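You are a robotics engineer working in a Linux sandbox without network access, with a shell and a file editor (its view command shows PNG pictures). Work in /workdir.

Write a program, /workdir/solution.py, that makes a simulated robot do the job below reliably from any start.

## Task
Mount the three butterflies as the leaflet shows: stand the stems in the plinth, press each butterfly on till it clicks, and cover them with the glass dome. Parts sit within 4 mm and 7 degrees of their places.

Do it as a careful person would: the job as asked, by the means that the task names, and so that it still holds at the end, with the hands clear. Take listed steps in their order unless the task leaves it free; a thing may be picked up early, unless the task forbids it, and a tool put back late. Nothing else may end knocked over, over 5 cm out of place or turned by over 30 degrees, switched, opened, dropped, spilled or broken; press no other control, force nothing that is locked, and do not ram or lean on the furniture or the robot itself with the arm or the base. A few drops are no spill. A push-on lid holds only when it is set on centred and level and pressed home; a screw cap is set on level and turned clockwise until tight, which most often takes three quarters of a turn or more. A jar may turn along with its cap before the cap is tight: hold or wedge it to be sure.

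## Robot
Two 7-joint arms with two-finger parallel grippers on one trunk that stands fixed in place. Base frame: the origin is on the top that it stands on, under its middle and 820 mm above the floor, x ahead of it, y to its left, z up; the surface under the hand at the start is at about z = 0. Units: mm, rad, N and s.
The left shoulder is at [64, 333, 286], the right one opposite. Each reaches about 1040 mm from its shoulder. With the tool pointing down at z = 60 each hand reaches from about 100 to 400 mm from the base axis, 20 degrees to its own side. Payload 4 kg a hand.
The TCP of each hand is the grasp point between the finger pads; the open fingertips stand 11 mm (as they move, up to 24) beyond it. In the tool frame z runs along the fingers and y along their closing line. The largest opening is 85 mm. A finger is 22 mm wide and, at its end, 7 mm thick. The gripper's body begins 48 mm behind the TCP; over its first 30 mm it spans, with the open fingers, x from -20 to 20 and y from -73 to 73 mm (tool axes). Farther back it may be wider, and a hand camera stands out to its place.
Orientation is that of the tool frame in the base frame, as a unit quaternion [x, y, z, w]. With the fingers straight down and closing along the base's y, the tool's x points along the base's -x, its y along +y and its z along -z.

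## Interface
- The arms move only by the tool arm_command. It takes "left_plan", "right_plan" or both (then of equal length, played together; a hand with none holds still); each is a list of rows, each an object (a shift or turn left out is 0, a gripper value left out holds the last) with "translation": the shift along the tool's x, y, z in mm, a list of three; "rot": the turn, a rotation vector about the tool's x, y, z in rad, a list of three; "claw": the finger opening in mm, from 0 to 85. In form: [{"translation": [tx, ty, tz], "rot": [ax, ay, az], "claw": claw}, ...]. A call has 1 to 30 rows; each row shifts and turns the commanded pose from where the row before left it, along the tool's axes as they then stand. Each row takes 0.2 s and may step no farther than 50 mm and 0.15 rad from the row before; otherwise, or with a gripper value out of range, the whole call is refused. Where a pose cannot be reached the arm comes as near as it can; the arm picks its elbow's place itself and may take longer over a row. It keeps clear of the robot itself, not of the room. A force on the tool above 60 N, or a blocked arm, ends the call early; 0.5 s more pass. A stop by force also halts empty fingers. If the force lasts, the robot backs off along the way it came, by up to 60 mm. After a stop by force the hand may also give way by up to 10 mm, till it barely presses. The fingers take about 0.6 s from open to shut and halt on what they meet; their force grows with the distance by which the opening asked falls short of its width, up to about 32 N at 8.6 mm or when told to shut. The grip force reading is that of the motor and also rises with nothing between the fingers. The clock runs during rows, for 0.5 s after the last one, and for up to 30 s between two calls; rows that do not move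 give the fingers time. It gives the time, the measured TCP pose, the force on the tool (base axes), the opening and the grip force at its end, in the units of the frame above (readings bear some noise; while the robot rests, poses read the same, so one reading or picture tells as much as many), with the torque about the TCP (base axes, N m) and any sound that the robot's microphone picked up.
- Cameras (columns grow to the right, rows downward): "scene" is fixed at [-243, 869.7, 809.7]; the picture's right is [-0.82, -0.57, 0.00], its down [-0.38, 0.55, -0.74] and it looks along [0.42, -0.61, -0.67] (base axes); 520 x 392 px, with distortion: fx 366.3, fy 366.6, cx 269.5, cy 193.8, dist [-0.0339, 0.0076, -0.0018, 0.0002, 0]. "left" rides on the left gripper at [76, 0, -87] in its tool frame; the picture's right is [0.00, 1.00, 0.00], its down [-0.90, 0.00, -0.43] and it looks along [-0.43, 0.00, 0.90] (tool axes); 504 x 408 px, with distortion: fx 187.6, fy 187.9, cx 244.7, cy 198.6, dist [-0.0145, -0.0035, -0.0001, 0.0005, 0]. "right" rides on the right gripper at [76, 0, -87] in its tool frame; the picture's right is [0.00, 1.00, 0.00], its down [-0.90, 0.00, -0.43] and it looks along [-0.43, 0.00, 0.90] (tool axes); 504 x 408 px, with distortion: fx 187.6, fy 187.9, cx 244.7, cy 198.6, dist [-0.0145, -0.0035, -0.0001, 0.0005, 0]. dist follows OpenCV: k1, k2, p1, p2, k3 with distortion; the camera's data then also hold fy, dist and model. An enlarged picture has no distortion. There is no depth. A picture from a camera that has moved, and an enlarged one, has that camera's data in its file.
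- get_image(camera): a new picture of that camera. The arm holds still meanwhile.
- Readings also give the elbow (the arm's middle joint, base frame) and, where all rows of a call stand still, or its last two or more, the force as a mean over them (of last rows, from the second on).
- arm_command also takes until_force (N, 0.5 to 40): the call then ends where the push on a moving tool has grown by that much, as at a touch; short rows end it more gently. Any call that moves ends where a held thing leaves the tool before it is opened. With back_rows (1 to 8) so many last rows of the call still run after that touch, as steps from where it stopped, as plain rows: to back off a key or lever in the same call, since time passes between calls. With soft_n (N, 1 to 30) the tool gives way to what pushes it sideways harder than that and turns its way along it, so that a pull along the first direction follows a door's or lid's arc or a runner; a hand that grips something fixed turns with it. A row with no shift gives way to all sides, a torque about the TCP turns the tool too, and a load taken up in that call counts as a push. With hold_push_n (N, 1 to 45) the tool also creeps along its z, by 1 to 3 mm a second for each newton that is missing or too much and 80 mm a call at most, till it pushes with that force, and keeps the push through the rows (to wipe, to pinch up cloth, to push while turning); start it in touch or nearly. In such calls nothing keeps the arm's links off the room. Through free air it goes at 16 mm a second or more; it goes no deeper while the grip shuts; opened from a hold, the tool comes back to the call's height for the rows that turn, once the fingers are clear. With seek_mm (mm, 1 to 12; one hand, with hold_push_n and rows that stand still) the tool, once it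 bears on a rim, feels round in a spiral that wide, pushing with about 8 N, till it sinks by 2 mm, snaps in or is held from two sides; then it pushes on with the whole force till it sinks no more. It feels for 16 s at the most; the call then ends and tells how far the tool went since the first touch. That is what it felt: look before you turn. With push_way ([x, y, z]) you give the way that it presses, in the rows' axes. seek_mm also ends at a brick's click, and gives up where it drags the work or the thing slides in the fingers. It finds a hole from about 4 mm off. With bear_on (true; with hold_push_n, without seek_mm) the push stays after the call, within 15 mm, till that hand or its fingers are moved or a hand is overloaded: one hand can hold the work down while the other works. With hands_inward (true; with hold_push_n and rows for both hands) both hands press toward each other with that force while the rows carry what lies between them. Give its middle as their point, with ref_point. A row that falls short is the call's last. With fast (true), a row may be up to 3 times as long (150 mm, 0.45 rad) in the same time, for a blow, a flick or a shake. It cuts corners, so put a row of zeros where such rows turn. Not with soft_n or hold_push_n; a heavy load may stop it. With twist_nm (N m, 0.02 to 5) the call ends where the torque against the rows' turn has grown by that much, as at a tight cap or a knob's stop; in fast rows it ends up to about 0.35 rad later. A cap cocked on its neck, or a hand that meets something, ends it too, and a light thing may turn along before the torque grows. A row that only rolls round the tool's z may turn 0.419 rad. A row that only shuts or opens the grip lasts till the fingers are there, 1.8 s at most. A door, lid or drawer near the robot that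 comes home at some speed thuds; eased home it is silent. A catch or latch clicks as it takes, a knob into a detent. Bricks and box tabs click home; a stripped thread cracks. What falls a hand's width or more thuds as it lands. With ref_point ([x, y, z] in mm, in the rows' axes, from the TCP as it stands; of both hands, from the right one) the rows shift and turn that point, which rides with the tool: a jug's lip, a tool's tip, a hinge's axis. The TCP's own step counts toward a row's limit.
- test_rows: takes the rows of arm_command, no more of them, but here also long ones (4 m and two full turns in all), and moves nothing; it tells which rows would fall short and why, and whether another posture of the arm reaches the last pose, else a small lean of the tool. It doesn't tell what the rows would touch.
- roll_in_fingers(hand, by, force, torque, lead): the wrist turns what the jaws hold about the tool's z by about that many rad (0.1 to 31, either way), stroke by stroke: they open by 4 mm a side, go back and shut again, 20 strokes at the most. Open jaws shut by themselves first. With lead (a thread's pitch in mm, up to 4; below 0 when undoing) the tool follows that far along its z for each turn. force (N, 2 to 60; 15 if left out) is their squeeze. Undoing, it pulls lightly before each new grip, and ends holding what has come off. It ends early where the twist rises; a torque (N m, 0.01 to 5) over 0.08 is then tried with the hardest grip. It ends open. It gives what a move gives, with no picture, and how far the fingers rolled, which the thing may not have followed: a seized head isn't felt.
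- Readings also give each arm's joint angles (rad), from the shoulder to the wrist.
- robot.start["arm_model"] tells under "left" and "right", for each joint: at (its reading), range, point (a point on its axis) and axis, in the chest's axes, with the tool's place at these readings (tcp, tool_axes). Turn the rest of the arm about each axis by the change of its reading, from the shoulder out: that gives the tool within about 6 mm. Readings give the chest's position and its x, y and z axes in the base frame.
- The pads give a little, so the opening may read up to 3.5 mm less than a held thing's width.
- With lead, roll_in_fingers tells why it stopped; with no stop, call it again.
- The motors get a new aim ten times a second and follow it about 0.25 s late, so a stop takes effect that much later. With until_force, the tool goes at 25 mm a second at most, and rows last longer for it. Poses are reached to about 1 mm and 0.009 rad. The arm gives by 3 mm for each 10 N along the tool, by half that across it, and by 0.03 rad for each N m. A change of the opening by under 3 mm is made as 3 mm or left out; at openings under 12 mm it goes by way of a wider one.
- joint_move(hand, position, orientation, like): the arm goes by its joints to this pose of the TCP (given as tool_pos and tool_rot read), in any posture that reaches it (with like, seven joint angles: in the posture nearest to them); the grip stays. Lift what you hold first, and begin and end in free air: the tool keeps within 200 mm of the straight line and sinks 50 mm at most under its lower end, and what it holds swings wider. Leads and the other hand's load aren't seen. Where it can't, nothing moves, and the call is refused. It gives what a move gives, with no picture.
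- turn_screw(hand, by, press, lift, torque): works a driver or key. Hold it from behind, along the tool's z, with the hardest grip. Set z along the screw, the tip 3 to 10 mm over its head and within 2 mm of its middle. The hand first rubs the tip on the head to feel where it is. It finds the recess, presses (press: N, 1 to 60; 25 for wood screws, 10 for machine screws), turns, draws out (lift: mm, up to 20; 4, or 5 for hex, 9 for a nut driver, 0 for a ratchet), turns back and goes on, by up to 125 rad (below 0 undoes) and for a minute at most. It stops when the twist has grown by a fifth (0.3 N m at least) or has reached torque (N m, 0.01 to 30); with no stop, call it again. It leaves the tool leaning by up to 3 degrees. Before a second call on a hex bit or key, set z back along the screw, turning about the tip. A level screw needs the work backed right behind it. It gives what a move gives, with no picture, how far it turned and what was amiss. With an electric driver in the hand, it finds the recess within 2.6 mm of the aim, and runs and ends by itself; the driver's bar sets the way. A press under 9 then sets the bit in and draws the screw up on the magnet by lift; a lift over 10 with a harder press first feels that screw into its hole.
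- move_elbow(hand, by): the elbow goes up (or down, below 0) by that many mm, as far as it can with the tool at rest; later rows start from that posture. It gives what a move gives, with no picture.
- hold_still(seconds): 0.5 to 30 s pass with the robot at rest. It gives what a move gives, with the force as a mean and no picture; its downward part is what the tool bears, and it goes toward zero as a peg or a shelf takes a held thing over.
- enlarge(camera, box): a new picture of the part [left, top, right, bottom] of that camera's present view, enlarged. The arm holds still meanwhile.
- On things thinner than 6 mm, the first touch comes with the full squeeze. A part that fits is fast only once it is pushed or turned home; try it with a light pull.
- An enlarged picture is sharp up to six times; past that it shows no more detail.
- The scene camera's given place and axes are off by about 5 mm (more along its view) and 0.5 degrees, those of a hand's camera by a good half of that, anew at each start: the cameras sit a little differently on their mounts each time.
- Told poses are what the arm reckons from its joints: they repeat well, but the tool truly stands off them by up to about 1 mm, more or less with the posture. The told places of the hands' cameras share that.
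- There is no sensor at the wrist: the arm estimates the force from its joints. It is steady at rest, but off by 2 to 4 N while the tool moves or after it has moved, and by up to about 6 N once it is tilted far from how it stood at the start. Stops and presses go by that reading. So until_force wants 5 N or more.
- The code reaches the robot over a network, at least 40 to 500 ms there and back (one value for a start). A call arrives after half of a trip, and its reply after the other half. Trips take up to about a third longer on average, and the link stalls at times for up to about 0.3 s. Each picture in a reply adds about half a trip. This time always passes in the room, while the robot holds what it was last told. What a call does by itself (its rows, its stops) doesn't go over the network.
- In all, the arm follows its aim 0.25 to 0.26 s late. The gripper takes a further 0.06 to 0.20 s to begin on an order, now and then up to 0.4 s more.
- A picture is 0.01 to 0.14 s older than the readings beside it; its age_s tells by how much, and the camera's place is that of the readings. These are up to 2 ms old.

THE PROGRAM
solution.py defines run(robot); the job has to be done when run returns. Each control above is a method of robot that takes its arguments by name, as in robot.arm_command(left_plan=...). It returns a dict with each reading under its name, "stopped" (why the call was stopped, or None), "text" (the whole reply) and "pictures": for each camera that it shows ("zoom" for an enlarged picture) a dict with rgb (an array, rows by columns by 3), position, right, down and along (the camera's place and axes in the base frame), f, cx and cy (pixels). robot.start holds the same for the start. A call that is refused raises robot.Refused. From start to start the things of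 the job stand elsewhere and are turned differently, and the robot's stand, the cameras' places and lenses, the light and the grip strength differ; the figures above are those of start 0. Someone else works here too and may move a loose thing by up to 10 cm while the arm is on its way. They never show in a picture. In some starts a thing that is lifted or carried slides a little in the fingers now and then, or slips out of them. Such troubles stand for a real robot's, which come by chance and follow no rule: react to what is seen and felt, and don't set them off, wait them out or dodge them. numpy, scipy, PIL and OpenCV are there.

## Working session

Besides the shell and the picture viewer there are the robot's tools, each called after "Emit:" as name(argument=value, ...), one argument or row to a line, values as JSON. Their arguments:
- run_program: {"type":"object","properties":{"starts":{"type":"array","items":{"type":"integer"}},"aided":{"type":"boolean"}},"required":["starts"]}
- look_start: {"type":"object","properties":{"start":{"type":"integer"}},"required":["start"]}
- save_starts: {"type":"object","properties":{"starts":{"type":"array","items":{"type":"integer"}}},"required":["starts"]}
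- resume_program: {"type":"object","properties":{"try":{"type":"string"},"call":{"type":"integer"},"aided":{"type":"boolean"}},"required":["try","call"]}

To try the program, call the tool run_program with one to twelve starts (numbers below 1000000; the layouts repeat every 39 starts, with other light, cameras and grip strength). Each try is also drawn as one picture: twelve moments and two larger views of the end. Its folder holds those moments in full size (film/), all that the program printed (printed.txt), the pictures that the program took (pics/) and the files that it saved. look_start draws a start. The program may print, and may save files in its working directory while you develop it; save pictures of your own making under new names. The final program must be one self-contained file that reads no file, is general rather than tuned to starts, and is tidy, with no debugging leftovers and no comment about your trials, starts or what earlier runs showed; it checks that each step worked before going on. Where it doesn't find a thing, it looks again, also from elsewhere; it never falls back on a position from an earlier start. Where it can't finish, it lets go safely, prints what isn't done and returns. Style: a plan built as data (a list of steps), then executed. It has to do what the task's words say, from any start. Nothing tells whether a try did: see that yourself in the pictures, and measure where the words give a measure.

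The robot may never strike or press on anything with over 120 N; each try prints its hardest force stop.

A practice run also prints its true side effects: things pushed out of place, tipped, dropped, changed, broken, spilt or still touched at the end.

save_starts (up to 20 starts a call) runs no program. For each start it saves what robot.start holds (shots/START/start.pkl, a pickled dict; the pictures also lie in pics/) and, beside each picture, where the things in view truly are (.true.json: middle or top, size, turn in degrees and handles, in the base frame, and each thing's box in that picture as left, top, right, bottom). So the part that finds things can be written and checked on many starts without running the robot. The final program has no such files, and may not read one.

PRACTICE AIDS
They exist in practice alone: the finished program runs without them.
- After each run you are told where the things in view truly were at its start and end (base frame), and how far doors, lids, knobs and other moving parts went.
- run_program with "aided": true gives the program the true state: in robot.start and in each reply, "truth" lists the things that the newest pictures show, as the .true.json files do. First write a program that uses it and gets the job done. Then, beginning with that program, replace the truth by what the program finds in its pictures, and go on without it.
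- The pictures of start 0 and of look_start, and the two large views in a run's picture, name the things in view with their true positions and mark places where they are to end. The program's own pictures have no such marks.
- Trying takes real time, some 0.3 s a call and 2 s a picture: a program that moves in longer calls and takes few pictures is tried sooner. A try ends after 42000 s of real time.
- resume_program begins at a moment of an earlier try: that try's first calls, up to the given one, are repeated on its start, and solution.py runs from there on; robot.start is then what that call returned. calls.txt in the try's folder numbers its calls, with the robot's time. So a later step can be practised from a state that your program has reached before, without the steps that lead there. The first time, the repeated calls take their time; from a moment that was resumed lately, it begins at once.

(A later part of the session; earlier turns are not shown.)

```bash
cd /workdir; cat src/50_bench.py src/60_survey.py
```

```text
# --------------------------------------------------------------------------------------- bench

IN_FRONT = shift(290, -250, 0)    # where the hands look first, before the board has been seen
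RESTS = {"left": shift(20, 430, 320) @ hanging(0), "right": shift(0, -360, 330) @ hanging(0)}


class Bench:
    """The two hands and the things that are known to stand or lie before them."""

    def __init__(self, robot):
        self.link = Link(robot)
        self.hands = [Hand(self.link, side) for side in SHOULDERS]
        self.things, self.pressed, self.is_calibrated = {}, set(), False
        self.doubts = 1     # reasons to look over the table anew, counted since that last succeeded
        self.retries = 0    # how often the present step has failed

    @property
    def board(self):
        return self.things["board"].pose if "board" in self.things else IN_FRONT

    def other(self, hand):
        return self.hands[1 - self.hands.index(hand)]

    def holder(self, name):
        return next((hand for hand in self.hands if hand.load and hand.load.name == name), None)

    def body(self, name):
        return self.holder(name).held if self.holder(name) else self.things[name]

    def ground(self, point):
        """The height of the board or the table under the point."""
        return BOARD_TOP * (np.abs(carry(inv(self.board), point)[0, :2]) < (95, 200)).all()

    def riders(self):
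        """The parts that rest on the plinth."""
        return [name for name in STEP_OF if {name, "plinth"} <= set(self.things) and not self.holder(name)
                and norm((self.things[name].at(0) - self.things["plinth"].at(0))[:2]) < 35]

    def move_plinth(self, pose):
        """What rests on it goes along.  Leaning stems make it seem turned a little, which is not believed."""
        if self.riders() and norm(rotvec(inv(pose) @ self.things["plinth"].pose)) < np.radians(3.5):
            pose = shift(pose[:3, 3] - self.things["plinth"].at(0)) @ self.things["plinth"].pose
        for name in self.riders():
            self.things[name] = self.things[name].moved(pose @ inv(self.things["plinth"].pose))
        self.things["plinth"] = Body("plinth", pose)

    def scenery(self, *without):
        return [solid for name in self.things if name not in without for solid in self.body(name).solids()]

    def fixtures(self):
        columns = [cylinder(ARM_BERTH, 0, 230, *hand.shoulder[:2]) for hand in self.hands]
        return TABLE_AND_POST + columns + [solid.moved(self.board) for solid in KEEP_OUT]

    def obstacles(self, hand, *without, alone=False):
        """What the hand has to keep clear of, but for the things named; alone, it has the other arm at its rest.

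        Till the dome is found it may stand anywhere.
        """
        other = self.other(hand)
        rest = self.board @ RESTS[other.side]
        solids = self.fixtures() + self.scenery(*without, hand.load and hand.load.name)
        solids += other.limb_at(rest, other.raised_elbow(rest), ARM_BERTH) if alone else other.limb()
        if "dome" not in self.things:
            solids.append(box((-400, 400), (-400, 500), (0, TALLEST)).moved(self.board))
        return solids

    def view(self, hand, points=None):
        picture = hand.picture(points)
        blockers = [solid.moved(hand.pose) for solid in gripper(hand.gap)[1:]] + self.other(hand).limb()
        return View(picture, eye_of(picture) @ hand.mount_error, blockers, hand.doubt)

    def route(self, hand, goal):
        """The shortest free way to the goal, or None; its legs come in stages."""
        ends, cargo, obstacles = np.array([hand.pose, goal]), hand.cargo(), self.obstacles(hand)
        end_rooms, least_ease = hand.room(ends, cargo, obstacles), min(-0.05, *(hand.ease(ends) - 0.03))

        def fits(poses):
            is_near = norm(poses[:, None, :3, 3] - ends[:, :3, 3], axis=2) < 90
            needed = np.where(is_near, np.minimum(end_rooms - 2, 14), 14).min(1)
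            return hand.room(poses, cargo, obstacles) >= needed

        @cache
        def wrist_turns(a, b):
            turns = next((k for k in (0, 1, -1) if hand.ease(line(stops[a], stops[b], 10, k)).min() >= least_ease), None)
            return turns if turns is not None and fits(line(stops[a], stops[b], 10, turns)).all() else None

        middle = ends[:, :3, 3].mean(0)
        stops = np.array([shift(lift * UP) @ backed(end, back) for end in ends
                          for lift, back in product((40, 90, 160, 240, 0), (0, 60, 140)) if lift or back]
                         + [shift(self.board[0, 3] + 50, middle[1] + aside, 340) @ hanging(heading)
                            for aside, heading in product((-120, 0, 120), (0, 90, 270))] + list(hand.trail))
        stops = np.vstack([ends, stops[(hand.ease(stops) >= least_ease) & fits(stops)]])
        lengths = 40 + distance(stops[:, None], stops)
        for _ in range(120):
            distances, onward = dijkstra(lengths, indices=1, return_predecessors=True)
            if distances[0] == np.inf:
                break
            path = [0]
            while path[-1] != 1:
                path.append(onward[path[-1]])
            blocked = next(((a, b) for a, b in zip(path, path[1:]) if wrist_turns(a, b) is None), None)
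            if blocked is None:
                return [line(stops[a], stops[b], 300.0, wrist_turns(a, b)) for a, b in zip(path, path[1:])]
            lengths[blocked] = lengths[blocked[::-1]] = np.inf
        return None

    def glance(self, body):
        """Make sure that nobody has moved the thing, if one of the cameras can tell."""
        points = np.vstack([solid.skin(25) for solid in body.shape.solids[:1]])
        points = carry(body.pose, points[points[:, 2] < 11])
        hand = max(self.hands, key=lambda hand: hand.sees(hand.pose[None], points)[0] * unhidden(
            points, (hand.pose @ hand.mount)[:3, 3], self.other(hand).limb(), 3.0).mean())
        views = [self.view(hand, body.bounds(8))]
        if fit(body, [2.5, 2.5, 1, 1, 1, 2], views, self.scenery(body.name)).is_refuted:
            raise Setback(f"the {body.name} is not where it was")

    def travel(self, hand, goal):
        """Go there by a free way; before going down near the plinth or the dome, look whether they have stayed."""
        if hand.off(goal) < 3:
            return
        legs = self.route(hand, goal)
        if legs is None:
            raise Setback(f"the {hand.side} hand has no free way")
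        for name in () if self.doubts else ("plinth", "dome"):
            near = cylinder(170, 0, TALLEST).moved(self.things[name].pose)
            if not self.holder(name) and clearance(goal[None], hand.cargo(), [near])[0] < 0:
                self.glance(self.things[name])
        for leg in legs:
            hand.trail.append(hand.pose)
            for stage in leg:
                hand.move(stage, 25.0 if hand.load else 35.0)
                hand.raise_elbow()

    def stand_by(self, *hands, posts=RESTS):
        """Send hands to their posts, higher with the dome, and open those that are empty."""
        goals = {hand: self.board @ shift(0, 0, 80 * (self.holder("dome") is hand)) @ posts[hand.side] for hand in hands}
        if len(hands) > 1 and self.route(hands[0], goals[hands[0]]) is None:
            hands = hands[::-1]
        for hand in hands:
            self.travel(hand, goals[hand])
            if not hand.load and hand.gap < OPEN - 3:
                hand.grip(OPEN)

    def watch(self, hand, points, subjects, earlier, moves):
        """Bring the hand's camera to where it sees the points well, from another side than the earlier eyes.

        It leaves the other hand room for these moves.
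        """
        centre, other = points.mean(0), self.other(hand).limb()
        screens = [replace(solid, is_clear=False) for solid in self.scenery(*subjects)] + other
        obstacles = self.obstacles(hand) + [solid.moved(shift(move)) for move in moves for solid in other]
        poses, merits = [], []
        for bearing, slope, remove in product(range(0, 360, 20), (22, 38), (180, 250, 330)):
            eye = (shift(centre) @ turn("z", bearing) @ turn("y", -slope))[:3] @ (remove, 0, 0, 1)
            spread = min([norm(np.cross(unit(np.cross(UP, eye - centre)), unit(np.cross(UP, was - centre))))
                          for was in earlier], default=1.0)
            merit = 4 * unhidden(points, eye, screens, 2.0).mean() + 2 * min(spread, 0.9) - remove / 300
            for lean, heading in product((0, 20, 40), range(0, 360, 45)):
                attitude = turn("z", bearing) @ turn("y", lean) @ hanging(heading)
                poses.append(shift(eye - (attitude @ hand.mount)[:3, 3]) @ attitude)
                merits.append(merit - lean / 200)
        poses = np.array(poses)
        centred = unit(carry(inv(poses @ hand.mount), points))[..., 2].mean(1)
        merits += 4 * hand.sees(poses, points) + 0.5 * centred - np.array([hand.off(pose) for pose in poses]) / 900
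        merits[hand.ease(poses) < 0.1] = -np.inf
        for batch in np.split(np.argsort(-merits)[:600], 20):
            for pose in poses[batch][hand.is_free(poses[batch], hand.cargo(), obstacles)]:
                if self.route(hand, pose) is not None:
                    return self.travel(hand, pose)
        raise Setback(f"the {hand.side} hand finds no place to watch from")


# -------------------------------------------------------------------------------------- survey

# Places to look from, in the board's frame; each further survey uses the next pair.
LOOKOUTS = [{"left": shift(35, 210, 313) @ hanging(180), "right": shift(49, -200, 313) @ hanging(0)},
            {"left": shift(20, 255, 290) @ hanging(0), "right": shift(-20, -60, 290) @ hanging(0)},
            {"left": shift(-60, 120, 290) @ hanging(180), "right": shift(20, -195, 290) @ hanging(225)}]

LEVELS = (0.0, BOARD_TOP, 17.0, 24.5, BOARD_TOP + FELT_TOP)    # table, board, propped up, rack or ledge, felt


def looseness(body, scale=1.0):
    """How far the thing may be off (the spread for a fit), and the pivot for that."""
    if body.name in ("board", "plinth"):
        return np.r_[2 * scale, 2 * scale, 0.3, 0, 0, 1.5 * scale], body.pose
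    if tilt(body.pose) > 30:
        return scale * np.array([2, 2, 2, 6, 6, 6]), body.pose @ shift(0, 0, 22)
    lean = 1.5 if body.name == "dome" else 2.0
    return scale * np.array([1.5, 1.5, 1.2, lean, lean, 5 * (body.name in BUTTERFLIES)]), body.pose


def refit(bench, body, views, scale=1.0, without=()):
    spread, pivot = looseness(body, scale)
    return fit(body, spread, views, bench.scenery(body.name, *without), pivot)


def close_ups(bench, body):
    return [bench.view(hand, body.bounds(8)) for hand in bench.hands]


def stances(name, is_lying):
    """The ways the thing may stand or lie, on the origin."""
    if name == "dome":
        leans = [turn("z", heading) @ shift(0, 0, -2) @ turn("y", 6) for heading in range(0, 360, 45)]
        return [np.eye(4), *leans]
    if not is_lying:
        yaws = range(0, 180, 30) if name in BUTTERFLIES else (0, -3, 3) if name == "board" else [0]
        return [turn("z", yaw) for yaw in yaws]
    headings = np.linspace(0, 360, int(SHAPES[name].length * 0.6), endpoint=False)
    return [shift(0, 0, 5) @ turn("z", heading) @ turn("y", 90) @ shift(0, 0, -22) for heading in headings]


def sightings(bench, name, is_lying, tiles):
    """What scans of the tiles find, slid along the line of sight to each level where something would bear it."""
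    bearers = [solid for solid in TABLE_AND_POST + bench.scenery() if not solid.is_clear]
    for view, area in tiles:
        for body in scan(name, stances(name, is_lying), view, area, 1.6 if name in SMALL_PARTS else 3.0)[:5]:
            if is_lying and name in STEMS:
                yield propped(body, view, [other for other, _ in tiles])
            ray = body.at(22) - view.eye[:3, 3]
            for level in {"board": [0], "dome": LEVELS[:2]}.get(name, LEVELS):
                slid = body.moved(shift(ray * (level - area[:, 2].min()) / ray[2]))
                if name not in SMALL_PARTS or -3 < clearance(slid.pose[None], slid.shape.solids, bearers)[0] < 4:
                    yield slid


def guesses(bench, missing, tiles):
    """Batches of poses to try while things are missing: rack and pegs, the plinth, then what scans find."""
    if missing[0] in STEMS:
        seats, searches = RACK_HOLES, list(product(missing, [False])) + list(product(missing, [True]))
    elif missing[0] in BUTTERFLIES:
        seats, searches = PEGS, [(missing[-1], True), (missing[-1], False)]
    else:
        seats, searches = [], [(missing[0], False)]
    yield [Body(name, bench.board @ shift(seat)) for name, seat in product(missing, seats)]
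    if bench.doubts > 1:
        yield [Body(name, STEP_OF[name].seat(bench).pose @ turn("z", yaw))
               for name in missing if name in STEP_OF and STEP_OF[name].base in bench.things
               for yaw in (range(0, 180, 20) if name in BUTTERFLIES else [0])]
    for name, is_lying in searches:
        if name in missing:
            yield sightings(bench, name, is_lying, tiles)


def is_plausible(bench, body):
    """It is in its seat, or else it rests on something low and is not inside another thing."""
    is_inside = body.name in SMALL_PARTS and any(
        solid.distance(body.at(26)) < 3 * (name in STEP_OF)
        for name in bench.things if name != "dome" for solid in bench.body(name).solids())
    is_seated = body.name in STEP_OF and STEP_OF[body.name].would_seat(bench, body)
    return is_seated or -7 < body.bounds()[:, 2].min() < 40 and not is_inside


def is_convincing(bench, result):
    """A small part has to show in both cameras, till every lookout has been tried."""
    least = 0.3 if result.body.name in SMALL_PARTS and bench.doubts <= len(LOOKOUTS) else 0.0
    is_well_seen = result.seen.min() >= least and result.seen.sum() > 0.4
    return result.is_sure and is_well_seen and is_plausible(bench, result.body)


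def check_on(bench, name):
    """Measure a loose thing where it was last seen, and forget it if it does not show there."""
    result = refit(bench, bench.things[name], close_ups(bench, bench.things[name]), 1.5)
    if result.is_sure:
        bench.things[name] = result.body
    elif result.seen.max() > 0.3:
        del bench.things[name]


def find(bench, names, tiles):
    """Find the loose things of one kind: where they were last seen, or else anywhere in the tiles."""
    names = [name for name in names if not bench.holder(name) and name not in bench.riders()]
    for name in [name for name in names if name in bench.things]:
        check_on(bench, name)
    sought = [name for name in names if name not in bench.things]
    views, missing, tints = [view for view, _ in tiles], list(sought), {}
    for batch in guesses(bench, missing, tiles) if missing else ():
        fits = [refit(bench, body, views, 2.0) for body in batch if is_plausible(bench, body)]
        for rough in sorted(fits, key=lambda result: -result.evidence)[:9]:
            if missing and rough.quality > ROUGH and is_plausible(bench, rough.body):
                near = close_ups(bench, Body(missing[0], rough.body.pose))
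                rivals = missing if missing[0] in STEMS else missing[:1]
                result = max((refit(bench, Body(name, rough.body.pose), near) for name in rivals),
                             key=lambda result: result.evidence)
                if is_convincing(bench, result):
                    bench.things[result.body.name] = result.body
                    missing.remove(result.body.name)
                    if result.body.name in BUTTERFLIES:
                        tints[result.body.name] = tint(result.body, near)
    if tints:
        name_by_colour(bench, tints, sought)


def insist_on(bench, names):
    missing = [name for name in names if name not in bench.things]
    if missing:
        raise Setback("cannot find the " + " and the ".join(missing))


def name_by_colour(bench, tints, names):
    """Share the names out among newly found butterflies so that their colours fit best."""
    def agreement(choice):
        hues = np.radians([BUTTERFLIES[name] for name in choice])
        return dot(np.c_[np.cos(hues), np.sin(hues)], np.array(list(tints.values()))).sum()

    poses = [bench.things.pop(name).pose for name in tints]
    for name, pose in zip(max(permutations(names, len(tints)), key=agreement), poses):
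        bench.things[name] = Body(name, pose)


def fit_plinth(bench, pose, views, scale=1.0):
    """Fit the plinth from that pose on, taking along what rests on it."""
    filled = [step.spot[:2] for step in PLAN if step.part in STEMS and step.is_seated(bench)]
    plinth, scenery = Body("plinth", pose, plinth_shape(filled)), bench.scenery("plinth", *bench.riders())
    for name in bench.riders():
        scenery += bench.things[name].moved(pose @ inv(bench.things["plinth"].pose)).solids()
    return fit(plinth, looseness(plinth, scale)[0], views, scenery)


def find_plinth(bench, tiles):
    """Try where it was last seen and then what scans find, with each way that its holes may lie."""
    scans = (body for view, area in tiles for body in scan("plinth", stances("plinth", False), view, area, 3.0)[:3])
    for guess in chain([bench.things["plinth"]] if "plinth" in bench.things else [], scans):
        views = close_ups(bench, guess)
        rough = fit_plinth(bench, shift(*guess.at(0)[:2], bench.ground(guess.at(0))), views, 2.0)
        if rough.quality > ROUGH - 0.05:
            result = max((fit_plinth(bench, shift(rough.body.at(0)) @ turn("z", yaw), views, 1.5)
                          for yaw in range(-56, 57, 8)), key=lambda result: result.evidence)
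            if result.quality > SURE:
                return bench.move_plinth(result.body.pose)
    raise Setback("cannot find the plinth")


def register(bench, views):
    """Find the plinth in the views, and shift the views till they agree on where it is."""
    result = fit_plinth(bench, bench.things["plinth"].pose, views)
    if result.quality < SURE:
        raise Setback("the plinth is not where it was")
    bench.move_plinth(result.body.pose)
    for view, slip in zip(views, result.slips):
        view.eye, view.doubt = view.eye @ twist(slip), 0.1


def fit_seated(bench, name, views):
    """Measure how a stem, or the butterfly on it, leans about their hole."""
    step = STEP_OF[name]
    body = bench.things[name] if step.clicks else step.place(bench)
    spread = [0.6, 0.6, 1.2, 2, 2, 5] if step.clicks else [0.4, 0.4, 0.7, 2.5, 2.5, 0]
    pivot = body.pose @ shift(0, 0, FELT_TOP - HOLE_DEPTH / 2 - step.spot[2])
    return fit(body, spread, views, bench.scenery(name), pivot)


def review(bench, views):
    """Measure what rests on the plinth and forget what has plainly gone; tells what was seen well."""
    register(bench, views)
    seen = []
    for name in reversed(bench.riders()):
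        is_seated = name != "dome" and STEP_OF[name].is_seated(bench)
        result = fit_seated(bench, name, views) if is_seated else refit(bench, bench.things[name], views, 1.3)
        if result.quality > SURE:
            bench.things[name] = result.body
            seen.append(name)
        elif result.is_refuted and not STEP_OF[name].is_capped(bench):
            del bench.things[name]
    return seen


def calibrate(bench, hand):
    """Learn how the camera sits on the hand, from the plinth seen with the wrist turned both ways."""
    plinth, views = bench.things["plinth"], []
    side = np.sign(hand.shoulder[1])
    for offset, turns in (((45, 130 * side, 290), (-80, 80)), ((45, 70 * side, 220), (80, -80))):
        spot = plinth.at(0) + offset
        outward = np.degrees(np.arctan2(*(spot - hand.shoulder)[1::-1]))
        for angle in turns:
            pose = shift(spot) @ hanging(outward + angle)
            if hand.is_free(pose[None], hand.cargo(), bench.obstacles(hand))[0]:
                bench.travel(hand, pose)
                views.append(bench.view(hand, plinth.bounds(5)))
                views[-1].doubt = 0.4
    result = fit(plinth, looseness(plinth, 1.5)[0], views, bench.scenery("plinth"), None, [2, 2, 3, 0.3, 0.3, 0.3])
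    if len(views) < 2 or result.shares.min() < SURE:
        raise Setback(f"the {hand.side} camera could not be calibrated")
    bench.move_plinth(result.body.pose)
    hand.mount_error, hand.doubt = hand.mount_error @ twist(result.slips.mean(0)), 0.8


def survey(bench):
    """Look over the table with both hands, from other places and more widely each time that it fails."""
    def strip(front, back, right, left, frame=None, floor=5):
        corners = np.array(list(product((front, back), (right, left), (floor, floor + 45))), float)
        return carry(bench.board if frame is None else frame, corners)

    posts = LOOKOUTS[(bench.doubts - 1) % len(LOOKOUTS)]
    bench.stand_by(*bench.hands, posts=posts)
    whole = [(bench.view(hand), strip(-200, 160, -300, 400)) for hand in bench.hands]
    find(bench, ["board"], whole)
    insist_on(bench, ["board"])
    find_plinth(bench, whole)
    if bench.riders():
        points = np.vstack([bench.things[name].bounds(5) for name in ("plinth", *bench.riders())])
        review(bench, [bench.view(hand, points) for hand in bench.hands])
    find(bench, ["dome"], whole)
    insist_on(bench, ["dome"])
    if not bench.is_calibrated:
        for hand in bench.hands:
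            bench.stand_by(bench.other(hand))
            calibrate(bench, hand)
        bench.is_calibrated = True
        bench.stand_by(*bench.hands, posts=posts)
        for name in ("board", "dome"):
            check_on(bench, name)
        insist_on(bench, ["board", "dome"])
    areas = [strip(-135, 140, y, y + 270) for y in (-235, 15)]
    if bench.doubts > 1:
        areas = [strip(-200, 150, y, y + 270) for y in (-340, -90, 160)]
        areas.append(strip(-65, 65, -65, 65, bench.things["plinth"].pose, FELT_TOP))
    tiles = [(bench.view(hand, area), area) for hand in bench.hands for area in areas]
    for names in (BUTTERFLIES, STEMS):
        find(bench, names, tiles)
    insist_on(bench, SMALL_PARTS)
    bench.doubts = 0
```

```bash
cd /workdir; cat src/70_handling.py src/80_mounting.py
```

```text
# ------------------------------------------------------------------------------------ handling

PLAY = 10.0    # how much wider than a part the fingers open round it, where there is room
PUSH = 36.0    # the fingers' stroke when they push a part clear


@dataclass
class Grips:
    """Ways to hold a part: the tool's poses in its frame, the drawback of each, and the fingers' gaps."""
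    poses: np.ndarray
    costs: np.ndarray
    width: float
    opening: float
    least_room: float = 0.8    # below 0, the fingers may brush what is near


def top_grips(name):
    """From above, with the tool leaning across its closing line; a butterfly is held by its faces."""
    leans = np.arange(-40, 41, 10)
    if name in STEMS:
        floor, width = max(34, STEMS[name] - 22), 6.0
    elif name in BUTTERFLIES:
        floor, width = 16, 4.8
    else:
        floor, width, leans = 161, 24.0, np.arange(-20, 21, 10)
    poses = [shift(0, 0, floor + 6 * np.tan(np.radians(abs(lean)))) @ hanging(90, lean)
             @ shift(0, 0, -fingertip(width)) for lean in leans]
    return Grips(np.array(poses), (leans / 20) ** 2, width, width + PLAY)


def grips_across(width, rolls, ways):
    """Grips across the axis.  A way gives the height on the axis, the tool's pitch toward the part's top,
    the spot on the fingertips' edge that goes there, how far that spot passes the axis, and a cost."""
    poses, costs = [], []
    for (height, pitch, spot, depth, cost), roll, flip in product(ways, rolls, (0, 180)):
        poses.append(shift(0, 0, height) @ turn("z", roll) @ shift(depth, 0, 0) @ turn("y", 90 + pitch)
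                     @ shift(spot, 0, -fingertip(width)) @ turn("z", flip))
        costs.append(cost + np.hypot(roll, pitch) / 15)
    return Grips(np.array(poses), np.array(costs), width, width + 6.5, -2.5)


def side_grips(name):
    """For a part that lies: across a stem's collar or shaft, a butterfly's socket, or the tips of its wings.

    A square grip leaves the top free for the other hand; one with a finger's corner only serves to move it.
    """
    middle, spot, rolls = (26.5, 8, [0]) if name in STEMS else (6, 5.5, range(-24, 25, 8))
    square = [(middle, pitch, spot, 3, 0) for pitch in range(-25, 6, 5)]
    corner = [(middle - 2 * (pitch < 0), pitch, 9 * np.sign(pitch), 3, 10) for pitch in (-40, -32, -25, 10, 20, 30, 40)]
    families = [grips_across(12.6, rolls, square + corner)]
    if name in BUTTERFLIES:
        ways = [(41, pitch, spot, depth, 18 - 2 * depth) for pitch in range(-40, 41, 5) for depth in (2, 3, 4.5)
                for spot in (-8, 0, 8)]
        return families + [grips_across(44.0, (-8, -4, 0, 4, 8), ways)]
    ways = [(height, pitch, 10 * np.sign(pitch), 1.5, 6 + 4 * (height > middle))
            for height, pitch in product((9, *range(43, int(STEMS[name]), 12)), (-30, -15, 0, 15, 30))]
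    return families + [grips_across(6.0, [0], ways)]


def present_grip(hand):
    return Grips(inv(hand.load.pose)[None], np.zeros(1), hand.gap, hand.gap + PLAY)


def reach(bench, hand, place, grips, lift, *without):
    """For each grip, the best tool pose that has the part at that place, and its merit (-inf for none).

    Once a step has failed, chance has a share in the merits, so that it is tried in other ways.
    """
    yaws = np.array([turn("z", yaw) for yaw in np.arange(0, 360, place.shape.symmetry)])
    poses = (place.pose @ yaws @ grips.poses[:, None]).reshape(-1, 4, 4)
    solids = gripper(grips.opening)
    obstacles = bench.obstacles(hand, place.name, *without, alone=True)
    merits, free = np.zeros(len(poses)), poses[:, 2, 2] < -0.6
    for test, most, weight in ((poses, 8, 1.0), (backed(poses, 20), AMPLE, 0.3), (backed(poses), AMPLE, 0.1),
                               (shift(lift * UP) @ poses, AMPLE, 0.1)):
        free &= hand.ease(test) > 0
        room = np.zeros(len(poses))
        if free.any():
            room[free] = np.minimum(hand.room(test[free], solids, obstacles), most)
        free &= room > grips.least_room
        merits += weight * room - 10 * np.maximum(0.8 - room, 0)
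    merits[~free] = -np.inf
    merits += 6 * np.minimum(hand.ease(poses), 0.5) + 0.5 * poses[:, :3, 0] @ hand.pose[:3, 0]
    merits += np.random.default_rng(bench.retries).normal(0, min(bench.retries, 3), len(merits))
    merits = merits.reshape(len(grips.poses), -1) - grips.costs[:, None]
    return merits.max(1), poses.reshape(*merits.shape, 4, 4)[np.arange(len(merits)), merits.argmax(1)]


def take(bench, hand, body, pose, grips):
    """Go near the tool pose, look where the part now is, and shut the fingers on it."""
    grip = inv(body.pose) @ pose
    hand.grip(grips.opening)
    bench.travel(hand, backed(pose))
    views = close_ups(bench, body)
    views[bench.hands.index(hand)].doubt = 0.3
    spread, pivot = looseness(body, 1.3)
    if not bench.holder(body.name) and tilt(body.pose) < 30:
        spread[2] = 0.4
    result = fit(body, spread, views, bench.scenery(body.name), pivot)
    if result.quality < SURE - 0.05:
        raise Setback(f"the {body.name} is not where it was")
    pose = result.body.pose @ grip
    hand.move(backed(pose, 35), 10.0)
    if hand.move(pose, 4.0, until_force=10):
        if hand.off(pose) > 4:
            raise Setback(f"the fingers met something on their way to the {body.name}")
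        hand.move(backed(hand.pose, 1.0), 1.0)
    else:
        hand.home_in(pose, 1.2)
    hand.grip(0)
    if not -3.5 < hand.gap - grips.width < 3:
        hand.grip(grips.opening)
        raise Setback(f"the fingers did not get hold of the {body.name}")
    giver, hand.load = bench.holder(body.name), Body(body.name, inv(grip))
    if giver:
        let_go(bench, giver)


def let_go(bench, hand):
    bench.things[hand.load.name], hand.load = hand.held, None
    hand.grip(min(hand.gap + PLAY + 0.5, OPEN))
    hand.move(backed(hand.pose), 10.0)


def push_strokes(bench, hand, body, way):
    """Tool poses from which shut fingers could push a lying part along the way, and the room on each stroke."""
    knob = body.at(26.5 if body.name in STEMS else 6)
    poses = np.array([shift(knob - 24 * way - 2 * UP) @ hanging(heading, lean) @ shift(0, 0, -fingertip(0))
                      for heading, lean in product(range(0, 360, 30), (-15, 0, 15))])
    obstacles = bench.obstacles(hand, body.name, alone=True)
    descent = [backed(poses, back) for back in (0, 20, STAND_OFF)]
    stroke = [shift(share * PUSH * way) @ poses for share in (0.25, 0.5, 0.75, 1)]
    rooms = [np.where(hand.ease(test) > 0.1, hand.room(test, gripper(0), obstacles), 0) for test in descent + stroke]
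    return poses, np.min(rooms + [clearance(test, gripper(0), body.solids()) for test in descent], axis=0)


def nudge(bench, body, rate):
    """Push a lying part with shut fingers to the place nearby that rates best; tells whether there was a way."""
    others, choices = bench.fixtures() + bench.scenery(body.name), []
    for bearing in range(0, 360, 30):
        way = turn("z", bearing)[:3, 0]
        track = np.array([shift(length * way + 3 * UP) @ body.pose for length in range(0, 26, 5)])
        gaps = clearance(track, body.shape.solids, others)
        for hand in bench.hands if gaps.min() > min(gaps[0], 1) - 2 else ():
            poses, rooms = push_strokes(bench, hand, body, way)
            if rooms.max() > 0.8:
                merit = max(rate(body.moved(shift(25 * way))), -20) + min(rooms.max(), 3)
                choices.append((merit, hand, poses[rooms.argmax()], way))
    if choices:
        _, hand, pose, way = max(choices, key=lambda choice: choice[0])
        bench.stand_by(bench.other(hand))
        hand.grip(0)
        bench.travel(hand, backed(pose))
        if not hand.move(pose, 4.0, until_force=8):
            hand.move(shift(PUSH * way) @ pose, 3.0, until_force=7)
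            hand.move(shift(-4 * way) @ hand.pose, 4.0)
        hand.move(backed(hand.pose), 10.0)
    return bool(choices)


def hand_over(bench, giver, worths):
    """Pass a part that is held from the side to the other hand, if that can be done.

    worths rates the top grips of that hand.
    """
    taker, name = bench.other(giver), giver.load.name
    grips, side = top_grips(name), np.sign(giver.shoulder[1])
    poses = np.array([shift(x, y, 260) @ turn("z", bearing) @ turn("x", -side * lean) @ hanging(heading)
                      for x, y, bearing, lean, heading
                      in product((330, 400), (0, -100), (-30, 0, 30), (30, 45, 60), range(0, 360, 30))])
    poses = poses[giver.is_free(poses, giver.cargo(), bench.obstacles(giver, alone=True))]
    poses = poses[giver.ease(backed(poses)) > 0]
    choices = []
    for (grip, worth), yaw in product(zip(grips.poses, worths), np.arange(0, 360, max(SHAPES[name].symmetry, 45))):
        link = giver.load.pose @ turn("z", yaw) @ grip
        room = clearance(np.array([backed(link, back) for back in (0, 25, 50)]), gripper(grips.opening),
                         gripper(giver.gap) + gripper(giver.gap + PLAY)).min()
        ease = np.min([giver.ease(poses), taker.ease(poses @ link), taker.ease(backed(poses @ link))], axis=0)
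        apart = norm(giver.posture(poses)[0][:, None] - taker.posture(poses @ link)[0][:, :, None], axis=3).min((1, 2))
        fine = (room > 1) & (ease > 0.1) & (apart > 2 * ARM_RADIUS + AMPLE)
        choices += [(worth + 2 * min(room, 5) + 10 * spare, pose, link) for pose, spare in zip(poses[fine], ease[fine])]
    bench.stand_by(taker)
    obstacles = bench.fixtures() + bench.scenery(name)
    for _, pose, link in sorted(choices, key=lambda choice: -choice[0])[:50]:
        if taker.is_free((pose @ link)[None], gripper(OPEN), obstacles)[0] and bench.route(giver, pose):
            bench.travel(giver, pose)
            take(bench, taker, giver.held, giver.pose @ link, grips)
            return True
    return False


def free_places(bench, name):
    """Level places to put the part down, the roomiest ones near the plinth first; upright, then lying."""
    others = [bench.body(other).at(0) for other in bench.things if other not in (name, "board")]
    points = carry(bench.board, np.array(list(product(range(-140, 71, 35), range(-175, 316, 35), [0]))))
    points = sorted(points, key=lambda point: norm(point - bench.things["plinth"].at(0)) / 5
                    - min(150, *(norm(point - other) for other in others)))
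    size = 56 if name == "dome" else 25
    spots = [shift(*point[:2], bench.ground(point) + 3) for point in points
             if len({bench.ground(point + size * way) for way in np.vstack([np.eye(3), -np.eye(3)])}) == 1]
    lying = [shift(0, 0, 7) @ turn("z", heading) @ turn("y", 95) @ shift(0, 0, -15) for heading in range(0, 360, 45)]
    places = np.array([spot @ stance for stances in ([np.eye(4)], lying * (name != "dome"))
                       for spot, stance in product(spots, stances)])
    room = clearance(shift(15 * UP) @ places, SHAPES[name].solids, bench.fixtures() + bench.scenery(name))
    return [Body(name, place) for place in places[room > 14]]


def put_down(bench, hand, is_handy=lambda place: True):
    """Put the load down on a free place, one that is handy if there is any."""
    bench.stand_by(bench.other(hand))
    tries = ((place, *reach(bench, hand, place, present_grip(hand), 30)) for place in free_places(bench, hand.load.name))
    options = list(islice(((place, pose) for place, (merit,), (pose,) in tries if merit > -np.inf), 40))
    for test, (place, pose) in product((is_handy, lambda place: True), options):
        if test(place) and bench.route(hand, shift(25 * UP) @ pose):
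            bench.travel(hand, shift(25 * UP) @ pose)
            hand.move(shift(-9 * UP) @ pose, 2.0, until_force=7)
            return let_go(bench, hand)
    raise Setback(f"there is no place to put the {hand.load.name} down")


# ------------------------------------------------------------------------------------ mounting

HANDY = 8.0    # the merit from which on a way to pick a part up is a good one


def tool_for(hand, place, height=0.0):
    """The tool pose that has the load that high over the place."""
    return nearest_like(place, hand.held).pose @ shift(height * UP) @ inv(hand.load.pose)


def worths(bench, hand, step, *without):
    """How well the hand could mount the part in each of its top grips: 0 at best, -25 for not at all."""
    merits, _ = reach(bench, hand, step.place(bench), top_grips(step.part), step.hovers[0], *without)
    return np.maximum(merits / 2 - 10, -25)


def best_pick(bench, step, body, *without):
    """The merit, hand, tool pose and kind of grip of the best way to pick the part up for mounting."""
    is_lying, choices = tilt(body.pose) > 45 and body.name != "dome", []
    for hand in bench.hands:
        worth = worths(bench, bench.other(hand) if is_lying else hand, step, *without)
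        for grips in side_grips(body.name) if is_lying else [top_grips(body.name)]:
            merits, poses = reach(bench, hand, body, grips, step.hovers[0], *without)
            merits += max(worth.max(), -5) if is_lying else worth
            choices.append((merits.max(), hand, poses[merits.argmax()], grips))
    return max(choices, key=lambda choice: choice[0])


def pick(bench, step):
    """Take hold of the step's part; the dome is put aside first if it is in the way."""
    body = bench.things[step.part]
    merit, hand, pose, grips = best_pick(bench, step, body)
    if merit < HANDY and body.name != "dome" and best_pick(bench, step, body, "dome")[0] > merit + 4:
        put_aside(bench, pick_up(bench, STEP_OF["dome"]))
        merit, hand, pose, grips = best_pick(bench, step, body)
    if tilt(body.pose) > 45 and (merit == -np.inf or merit < HANDY and bench.retries % 3 == 2):
        if nudge(bench, body, lambda pushed: best_pick(bench, step, pushed)[0]):
            raise Setback(f"the {body.name} had to be pushed clear")
    if merit == -np.inf:
        raise Setback(f"neither hand can get at the {body.name}")
    bench.stand_by(bench.other(hand))
    take(bench, hand, body, pose, grips)
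    return hand


def pick_up(bench, step):
    hand = pick(bench, step)
    hand.move(shift(step.hovers[0] * UP) @ hand.pose, 6.0)
    return hand


def put_aside(bench, hand):
    """Put the load where it is easy to pick up again, and see how it has settled."""
    name = hand.load.name
    put_down(bench, hand, lambda place: best_pick(bench, STEP_OF[name], place)[0] > HANDY)
    result = refit(bench, bench.things[name], close_ups(bench, bench.things[name]), 2.0)
    if result.quality < SURE:
        raise Setback(f"the {name} has not stayed where it was put")
    bench.things[name] = result.body


def fetch(bench, step):
    """Bring the part over its place, changing hands or grip till it is held in a way that fits there."""
    for _ in range(6):
        hand = bench.holder(step.part) or pick_up(bench, step)
        (merit,), (pose,) = reach(bench, hand, step.place(bench), present_grip(hand), step.hovers[0])
        if merit > -np.inf:
            bench.stand_by(bench.other(hand))
            hover = (step.seat(bench).pose @ shift(step.hovers[0] * UP) @ inv(step.place(bench).pose)) @ pose
            bench.travel(hand, hover)
            return hand
        is_held_from_the_side = hand.load.pose[2, 2] > -0.7
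        if not (is_held_from_the_side and hand_over(bench, hand, worths(bench, bench.other(hand), step))):
            put_aside(bench, hand)
    raise Setback(f"no grip on the {step.part} fits its place")


def display(bench, step):
    """Points all over the plinth, what stands on it, and the step's part."""
    names = ["plinth", step.part] + [earlier.part for earlier in PLAN[:PLAN.index(step)]]
    return np.vstack([bench.body(name).bounds(5) for name in names])


def fit_held(bench, hand, views):
    """Measure the load; if it is not as it was taken, it may have slid down or swung between the pads."""
    pivot, scenery = hand.pose @ shift(0, 0, fingertip(hand.gap) - 8), bench.scenery(hand.load.name)
    result = fit(hand.held, [2, 1, 2, 1.5, 3, 2], views, scenery, pivot)
    if result.quality > SURE + 0.05:
        return result
    slid = [fit(hand.held.moved(shift(-drop * UP)), [5, 1, 4, 1.5, 9, 2], views, scenery, pivot)
            for drop in range(0, 21, 5)]
    return max([result, *slid], key=lambda result: result.quality)


def gauge(bench, hand, step):
    """Measure the held part and its base, in its hand's camera and from two sides with the other's.

    Tells whether the part was seen in the fingers.
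    """
    watcher, held, seat = bench.other(hand), hand.held, step.seat(bench)
    size = held.shape.solids[0].half[0]
    mating = [cylinder(size, 0, 14).moved(held.pose), cylinder(size, step.depth - 8, step.depth + 1).moved(seat.pose)]
    points, views = np.vstack([solid.skin(max(size, 7)) for solid in mating]), []
    down, back = seat.at(0) - held.at(0), -STAND_OFF * hand.pose[:3, 2]
    for _ in range(2):
        bench.watch(watcher, points, (step.part, step.base, "plinth"), [view.eye[:3, 3] for view in views],
                    (down / 2, down, down + back))
        views.append(bench.view(watcher, display(bench, step)))
    views.append(bench.view(hand, display(bench, step)))
    register(bench, views)
    if step.base in STEMS:
        result = fit_seated(bench, step.base, views)
        if result.quality < SURE:
            raise Setback(f"the {step.base} is not in its hole")
        bench.things[step.base] = result.body
    result = fit_held(bench, hand, views)
    if result.quality > SURE:
        hand.load = result.body.moved(inv(hand.pose))
    return result.quality > SURE


def slide_home(bench, hand, step):
    """Lower the part along its seat's axis; tells whether it went in."""
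    seat = step.seat(bench)
    hand.home_in(tool_for(hand, seat, step.depth + 3))
    for force in (7, 11):
        hand.move(tool_for(hand, seat, -4), 2.0, until_force=force)
        height = (inv(seat.pose) @ hand.held.pose)[2, 3]
        if height < 2.5:
            return True
    return False


def insert(bench, hand, step):
    for height in step.hovers + 3 * step.hovers[-1:]:
        for _ in range(3):
            hand.home_in(tool_for(hand, step.seat(bench), height), 1.5)
            if not gauge(bench, hand, step):
                back_away(bench)
                if hand.load:
                    put_aside(bench, hand)
                raise Setback(f"the {step.part} is not seen in the fingers")
            if hand.off(tool_for(hand, step.seat(bench), height)) < 5:
                break
        if height != step.hovers[-1]:
            hand.home_in(tool_for(hand, step.seat(bench), height), 1.0)
        elif slide_home(bench, hand, step):
            return
        else:
            hand.move(shift(step.depth * UP) @ hand.pose, 5.0)
    raise Setback(f"the {step.part} does not slide into place")


def straighten(bench, hand, step):
    """Bring a held butterfly upright over its stem's hole, at the height that it has."""
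    goal = tool_for(hand, step.place(bench))
    goal[2, 3] += hand.held.at(0)[2] - step.place(bench).at(0)[2]
    hand.home_in(goal, 0.8)


def press(hand, has_clicked):
    """Push down ever harder till the click, along the way the arm gives so that it does not drift.

    Tells whether the part is home: it has clicked, or it bears more than a click takes.
    """
    way = hand.pose[:3, :3].T @ -UP * (1, 1, 2)
    start, idle, pushes, is_home = hand.pose, hand.reading("wrist_force")[2], 0, has_clicked()
    while not is_home and pushes < 22:
        hand.command([{"translation": way.tolist()}])
        pushes, is_home = pushes + 1, has_clicked() or hand.reading("wrist_force")[2] - idle > 48
    sunk = (inv(start) @ hand.pose)[:3, 3] @ way / (way @ way)
    hand.command(2 * [{"translation": (way * min(sunk - pushes, 0) / 2).tolist()}])
    return is_home


def inspect(bench, step):
    """Look at all that is mounted, and make sure of this step and of those before it."""
    if step.part not in review(bench, [bench.view(hand, display(bench, step)) for hand in bench.hands]):
        raise Setback(f"the {step.part} is not seen in its place")
    for earlier in PLAN[:PLAN.index(step) + 1]:
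        if not earlier.is_done(bench):
            raise Setback(f"the {earlier.part} does not sit right")


def mount(bench, step):
    for hand in bench.hands:
        if hand.load and (hand.load.name != step.part or bench.retries > 1):
            put_aside(bench, hand)
    is_on_stem = step.clicks and step.is_seated(bench)
    hand, heard = pick(bench, step) if is_on_stem else fetch(bench, step), len(bench.link.sounds)

    def has_clicked():
        return any(word in sound for sound in bench.link.sounds[heard:] for word in ("snap", "click"))

    if not is_on_stem:
        bench.pressed.discard(step.part)
        insert(bench, hand, step)
    try:
        if is_on_stem:
            gauge(bench, hand, step)
        if step.clicks:
            straighten(bench, hand, step)
            if step.part in bench.pressed or press(hand, has_clicked):
                bench.pressed.add(step.part)
            straighten(bench, hand, step)
    finally:
        let_go(bench, hand)
    inspect(bench, step)
    bench.stand_by(bench.other(hand))
    for hand in bench.hands:
        hand.misses.clear()


# ------------------------------------------------------------------------------------- running

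PATIENCE = 14    # setbacks before the job is given up


def rise(bench, hand):
    """Lift the hand straight up over all that stands on the table, as far as the arm and its room allow."""
    lowest = min(solid.skin(50)[:, 2].min() for solid in (solid.moved(hand.pose) for solid in hand.cargo()))
    way = line(hand.pose, shift(max(TALLEST + AMPLE - lowest, 0) * UP) @ hand.pose)
    overhead = [solid.moved(bench.board) for solid in OVERHEAD] + bench.other(hand).limb()
    count = np.cumprod((hand.ease(way) > -0.1) & (hand.room(way, hand.cargo(), overhead) > 5)).sum()
    if count:
        hand.move(way[count - 1], 10.0)


def back_away(bench):
    """After a setback: forget a load that has gone, and draw the hands out of the work, an empty one first."""
    for hand in bench.hands:
        if hand.gap < 1.5:
            hand.load = None
    for hand in sorted(bench.hands, key=lambda hand: hand.load is not None):
        with suppress(Setback):
            if not hand.load and hand.room(hand.pose[None], hand.cargo(), bench.scenery())[0] < AMPLE:
                hand.move(backed(hand.pose), 10.0)
            rise(bench, hand)
        with suppress(Setback):
            bench.stand_by(hand)


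def run(robot):
    bench, begun = Bench(robot), []
    for _ in range(PATIENCE):
        try:
            survey(bench)
            for step in PLAN:
                if not step.is_done(bench):
                    bench.retries = begun.count(step)
                    begun.append(step)
                    mount(bench, step)
            break
        except Setback as setback:
            print("Setback:", setback)
            bench.doubts += 1
            back_away(bench)
    for hand in bench.hands:
        with suppress(Setback):
            if hand.load:
                put_down(bench, hand)
    with suppress(Setback):
        bench.stand_by(*bench.hands)
    undone = [step.part for step in PLAN if not step.is_done(bench)]
    print("Not mounted: " + ", ".join(undone) if undone else "The butterflies are mounted and covered.")
```

```bash
cd /workdir; ls runs | tail -14; cat sh.sh; grep -n "Setback" runs/030_start73/printed.txt runs/030_start74/printed.txt runs/030_start80/printed.txt runs/030_start91/printed.txt runs/030_start95/printed.txt | cut -c1-170
```

```text
029_start60
029_start62
030_start73
030_start74
030_start75
030_start79
030_start80
030_start85
030_start86
030_start87
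030_start88
030_start91
030_start95
030_start98
#!/bin/sh
# sh.sh run from to : the log without travel calls
grep -v -e '^\.\.\.' -e '^$' runs/$1*/printed.txt | sed -n "${2:-1},${3:-9999}p" | sed 's/stopped in row \([0-9]*\) ([a-z]* hand): the force on the tool changed by as much as was asked.*/TOUCH \1/; s/ butterfly//; s/ q7 [-0-9.]*//; s/  */ /g; s/{.until_force.: \([0-9]*\)}/uf\1/' | cut -c1-200
runs/030_start73/printed.txt:180:Setback: stopped in row 5 (left hand): the held thing left the tool; the commanded pose is now the measured one
runs/030_start73/printed.txt:334:Setback: dev drop
runs/030_start73/printed.txt:409:Setback: the right arm has fallen short
runs/030_start73/printed.txt:420:Setback: stopped in row 10 (left hand): the held thing left the tool; the commanded pose is now the measured one
runs/030_start74/printed.txt:348:Setback: dev drop
runs/030_start74/printed.txt:429:Setback: the plinth is not where it was
runs/030_start74/printed.txt:546:Setback: the blue butterfly is not where it was
runs/030_start74/printed.txt:578:Setback: the blue butterfly is not where it was
runs/030_start80/printed.txt:118:Setback: dev drop
runs/030_start80/printed.txt:374:Setback: the fingers met something on their way to the blue butterfly
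runs/030_start80/printed.txt:410:Setback: the fingers did not get hold of the blue butterfly
runs/030_start80/printed.txt:447:Setback: the blue butterfly had to be pushed clear
runs/030_start80/printed.txt:544:Setback: the dome is not where it was
runs/030_start91/printed.txt:283:Setback: the orange butterfly is not where it was
runs/030_start91/printed.txt:328:Setback: dev drop
runs/030_start91/printed.txt:359:Setback: cannot find the orange butterfly
runs/030_start91/printed.txt:415:Setback: cannot find the orange butterfly
runs/030_start95/printed.txt:145:Setback: the dome is not where it was
runs/030_start95/printed.txt:332:Setback: stopped in row 1 (left hand): the held thing left the tool; the commanded pose is now the measured one
runs/030_start95/printed.txt:368:Setback: stopped in row 1 (left hand): the held thing left the tool; the commanded pose is now the measured one
runs/030_start95/printed.txt:402:Setback: the orange butterfly had to be pushed clear
runs/030_start95/printed.txt:452:Setback: dev drop
runs/030_start95/printed.txt:489:Setback: stopped in row 9 (left hand): the held thing left the tool; the commanded pose is now the measured one
runs/030_start95/printed.txt:526:Setback: the orange butterfly had to be pushed clear
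runs/030_start95/printed.txt:700:Setback: stopped in row 5 (right hand): the held thing left the tool; the commanded pose is now the measured one
```

```bash
cd /workdir; sed -n 395,412p runs/030_start73/printed.txt | cut -c1-220; echo ------; sed -n 420,431p runs/030_start74/printed.txt | cut -c1-220; echo -----; sed -n 568,580p runs/030_start74/printed.txt | cut -c1-220
```

```text
  #379 r rows 6  [301.3, -404.7, 335.4] F[1.4, -1.2, 0.3] gap 22.3 el 27  
  #380 r rows 6  [275.9, -608.1, 330.3] F[0.2, -2.5, -0.7] gap 22.3 el 25  
  #381 r rows 1  [275.5, -609.2, 330.3] F[-0.2, -1.7, -0.7] gap 85.1 el 26  
F252 glance plinth [ 276.2 -303.1    7.7] tilt 0.1 yaw -0.4 q 0.85 sh [0.85] seen [0.62] pics [147] moved 1.0
  #383 l rows 12  [307.4, -66.7, 227.4] F[-0.8, -0.1, -1.5] gap 4.9 el 19  
  #384 l rows 12  [287.5, -174.0, 183.7] F[-0.7, -0.4, -4.0] gap 4.9 el 36  
  #385 l rows 12  [266.4, -284.7, 142.7] F[-0.4, 1.9, -1.7] gap 4.9 el 28  
  #386 r rows 9  [241.9, -572.2, 295.1] F[1.7, -3.0, 0.8] gap 85.1 el 5  
  #387 r rows 9  [208.4, -534.2, 259.3] F[1.6, -1.2, -0.2] gap 85.1 el 2  
  #388 r rows 9  [175.8, -498.1, 224.4] F[2.1, -2.7, 0.8] gap 85.1 el 42  
  #389 r rows 9  [141.5, -460.4, 188.2] F[1.1, -3.0, 1.4] gap 85.1 el 157  
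  #390 r elbow el 16 q [-1.63, 0.251, 0.251, 2.347, -0.431, 1.216, -1.044]
  #392 r rows 3  [141.8, -460.3, 278.8] F[0.8, -2.3, 0.0] gap 85.1 el 2  
  #393 r rows 7  [139.4, -415.3, 279.7] F[0.6, -3.8, -1.4] gap 85.1 el 25   right hand out of reach, approached as far as the arm can: row 2 (row 2: the arm would meet the robot's body; short by 19.0 mm and 0.052 rad)
Setback: the right arm has fallen short
  #394 r rows 1  [139.3, -415.5, 279.7] F[0.5, -3.7, -1.5] gap 85.1 el 26  
  #395 r rows 9  [174.3, -463.6, 292.1] F[0.0, -1.9, 0.0] gap 85.1 el 18  
  #396 r rows 9  [206.9, -512.2, 304.5] F[1.0, -1.8, 1.1] gap 85.1 el 8  
------
  #397 l rows 1  [266.4, -288.3, 142.2] F[-0.6, 1.6, 1.0] gap 4.7 el 7  
  #398 r rows 9  [236.5, -575.0, 308.5] F[-0.5, -1.4, 1.0] gap 84.6 el 11  
  #399 r rows 9  [196.2, -540.6, 285.1] F[0.4, -0.8, -1.4] gap 84.6 el 44  
  #400 r rows 9  [155.3, -507.2, 263.6] F[0.5, -1.7, -2.3] gap 84.6 el 68  
  #401 r elbow el 69 q [-0.726, -0.255, 0.522, 2.217, -0.089, 1.154, -1.342]
  #402 r rows 9  [115.7, -473.5, 240.9] F[0.7, -2.0, -1.7] gap 84.6 el 85  
  #403 r elbow el 45 q [-1.328, -0.258, 0.298, 2.335, -0.201, 1.168, -1.787]
  #404 r rows 9  [77.7, -439.8, 218.9] F[-0.7, 0.6, -1.4] gap 84.6 el 19  
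F250 glance plinth [ 274.2 -308.2    7.7] tilt 0.5 yaw 1.5 q 0.02 sh [0.02] seen [0.63] pics [128] moved 2.7 err [-0.8 -2.1 -0.3] tilt 0
Setback: the plinth is not where it was
  #407 r rows 3  [77.0, -439.7, 243.4] F[-1.1, 0.1, -3.3] gap 84.6 el 23  
  #408 r rows 9  [117.5, -474.5, 260.3] F[-1.3, -0.7, -2.7] gap 84.6 el 12  
-----
F322 review long stem [ 295.9 -305.1   14.1] tilt 0.1 yaw 0.1 q 0.75 sh [0.7 0.8] seen [0.9  0.93] pics [177, 178] moved 0.6 err [ 0.9  0.8 -0.4] tilt 0
F323 check_on dome [ 311.5 -108.4    9.2] tilt 0.1 yaw 0.4 q 0.75 sh [0.7  0.83] seen [1.   0.77] pics [179, 180] moved 0.5 err [0.5 0.4 0.7] tilt 0
F324 check_on blue butterfly [ 201.5 -184.7    6.5] tilt 90.3 yaw 12.7 q 0.21 sh [0.16 0.27] seen [0.17 0.15] pics [185, 186] moved 5.4 err [37.9  7.1 -3.6] tilt 89
  #554 r rows 5  [277.3, -607.5, 331.0] F[-0.5, -0.2, -1.6] gap 85.0 el 36  
  #555 l rows 1  [310.8, -39.4, 314.1] F[0.7, 2.1, 0.4] gap 18.7 el 4  
F325 glance plinth [ 276.3 -305.7    7.9] tilt 0.1 yaw 1.0 q 0.86 sh [0.86] seen [0.55] pics [187] moved 0.9
F326 glance dome [ 311.1 -108.    10. ] tilt 0.1 yaw 1.3 q 0.71 sh [0.71] seen [1.] pics [188] moved 1.0 err [0.1 0.8 1.5] tilt 0
  #558 l rows 8  [204.7, -184.3, 121.1] F[1.2, 3.2, 2.0] gap 18.7 el 13  
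  #559 l rows 2  [204.8, -184.7, 82.6] F[1.0, 2.8, -0.1] gap 18.7 el 11  
F327 take blue butterfly [ 203.6 -187.6    7.7] tilt 84.2 yaw 21.2 q 0.07 sh [0.01 0.15] seen [0.53 0.4 ] pics [189, 190] moved 2.3 err [39.   7.1 -0. ] tilt 89
Setback: the blue butterfly is not where it was
  #562 l rows 16  [204.9, -185.1, 239.6] F[-1.1, 3.2, -0.6] gap 18.7 el 9  
  #563 l rows 9  [233.7, -63.1, 266.8] F[-1.7, 1.9, 1.7] gap 18.7 el 29  
```

```bash
cd /workdir; cat lg.py | head -40; ls runs/030_start74/pics | sed -n '250,262p'; python3 lg.py 030_start74 1.0 250
```

```text
from dv import *
import os
class Log:
    def __init__(s,d):
        s.d=d if os.path.isdir(d) else glob.glob(f'/workdir/runs/{d}*')[0]
        s.L=pickle.load(open(s.d+'/log.pkl','rb')); s.files=sorted(glob.glob(s.d+'/pics/*zoom*.png'))
    def sol(s,S): return [Solid(*x) for x in S]
    def view(s,spec,raw=False):
        i,eye,doubt,bl=spec; v=vload(s.files[i],doubt); v.blockers=s.sol(bl); v.id=i
        v.raw=v.eye
        if not raw: v.eye=eye
        return v
    def views(s,k,raw=False): return [s.view(x,raw) for x in s.L[k]['views']]
    def body(s,k,key='pose'): return Body(s.L[k]['name'],s.L[k][key])
    def ims(s,k,sc=2,crop=True,key='pose',extra=()):
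        e=s.L[k]
        return [draw(v,[s.body(k,key)]+[s.body(j) for j in extra],sl,sc,s.sol(e['scenery']),crop) for v,sl in zip(s.views(k),e['slips'])]
if __name__=='__main__':
    g=Log(sys.argv[1]); sc=float(sys.argv[2]); ims=[]
    for k in sys.argv[3:]:
        ims+=g.ims(int(k.rstrip('f')),sc,not k.endswith('f'))
    sheet(ims)
409_zoom.png
410_zoom.json
410_zoom.png
422_zoom.json
422_zoom.png
423_zoom.json
423_zoom.png
436_zoom.json
436_zoom.png
437_zoom.json
437_zoom.png
450_zoom.json
450_zoom.png
```

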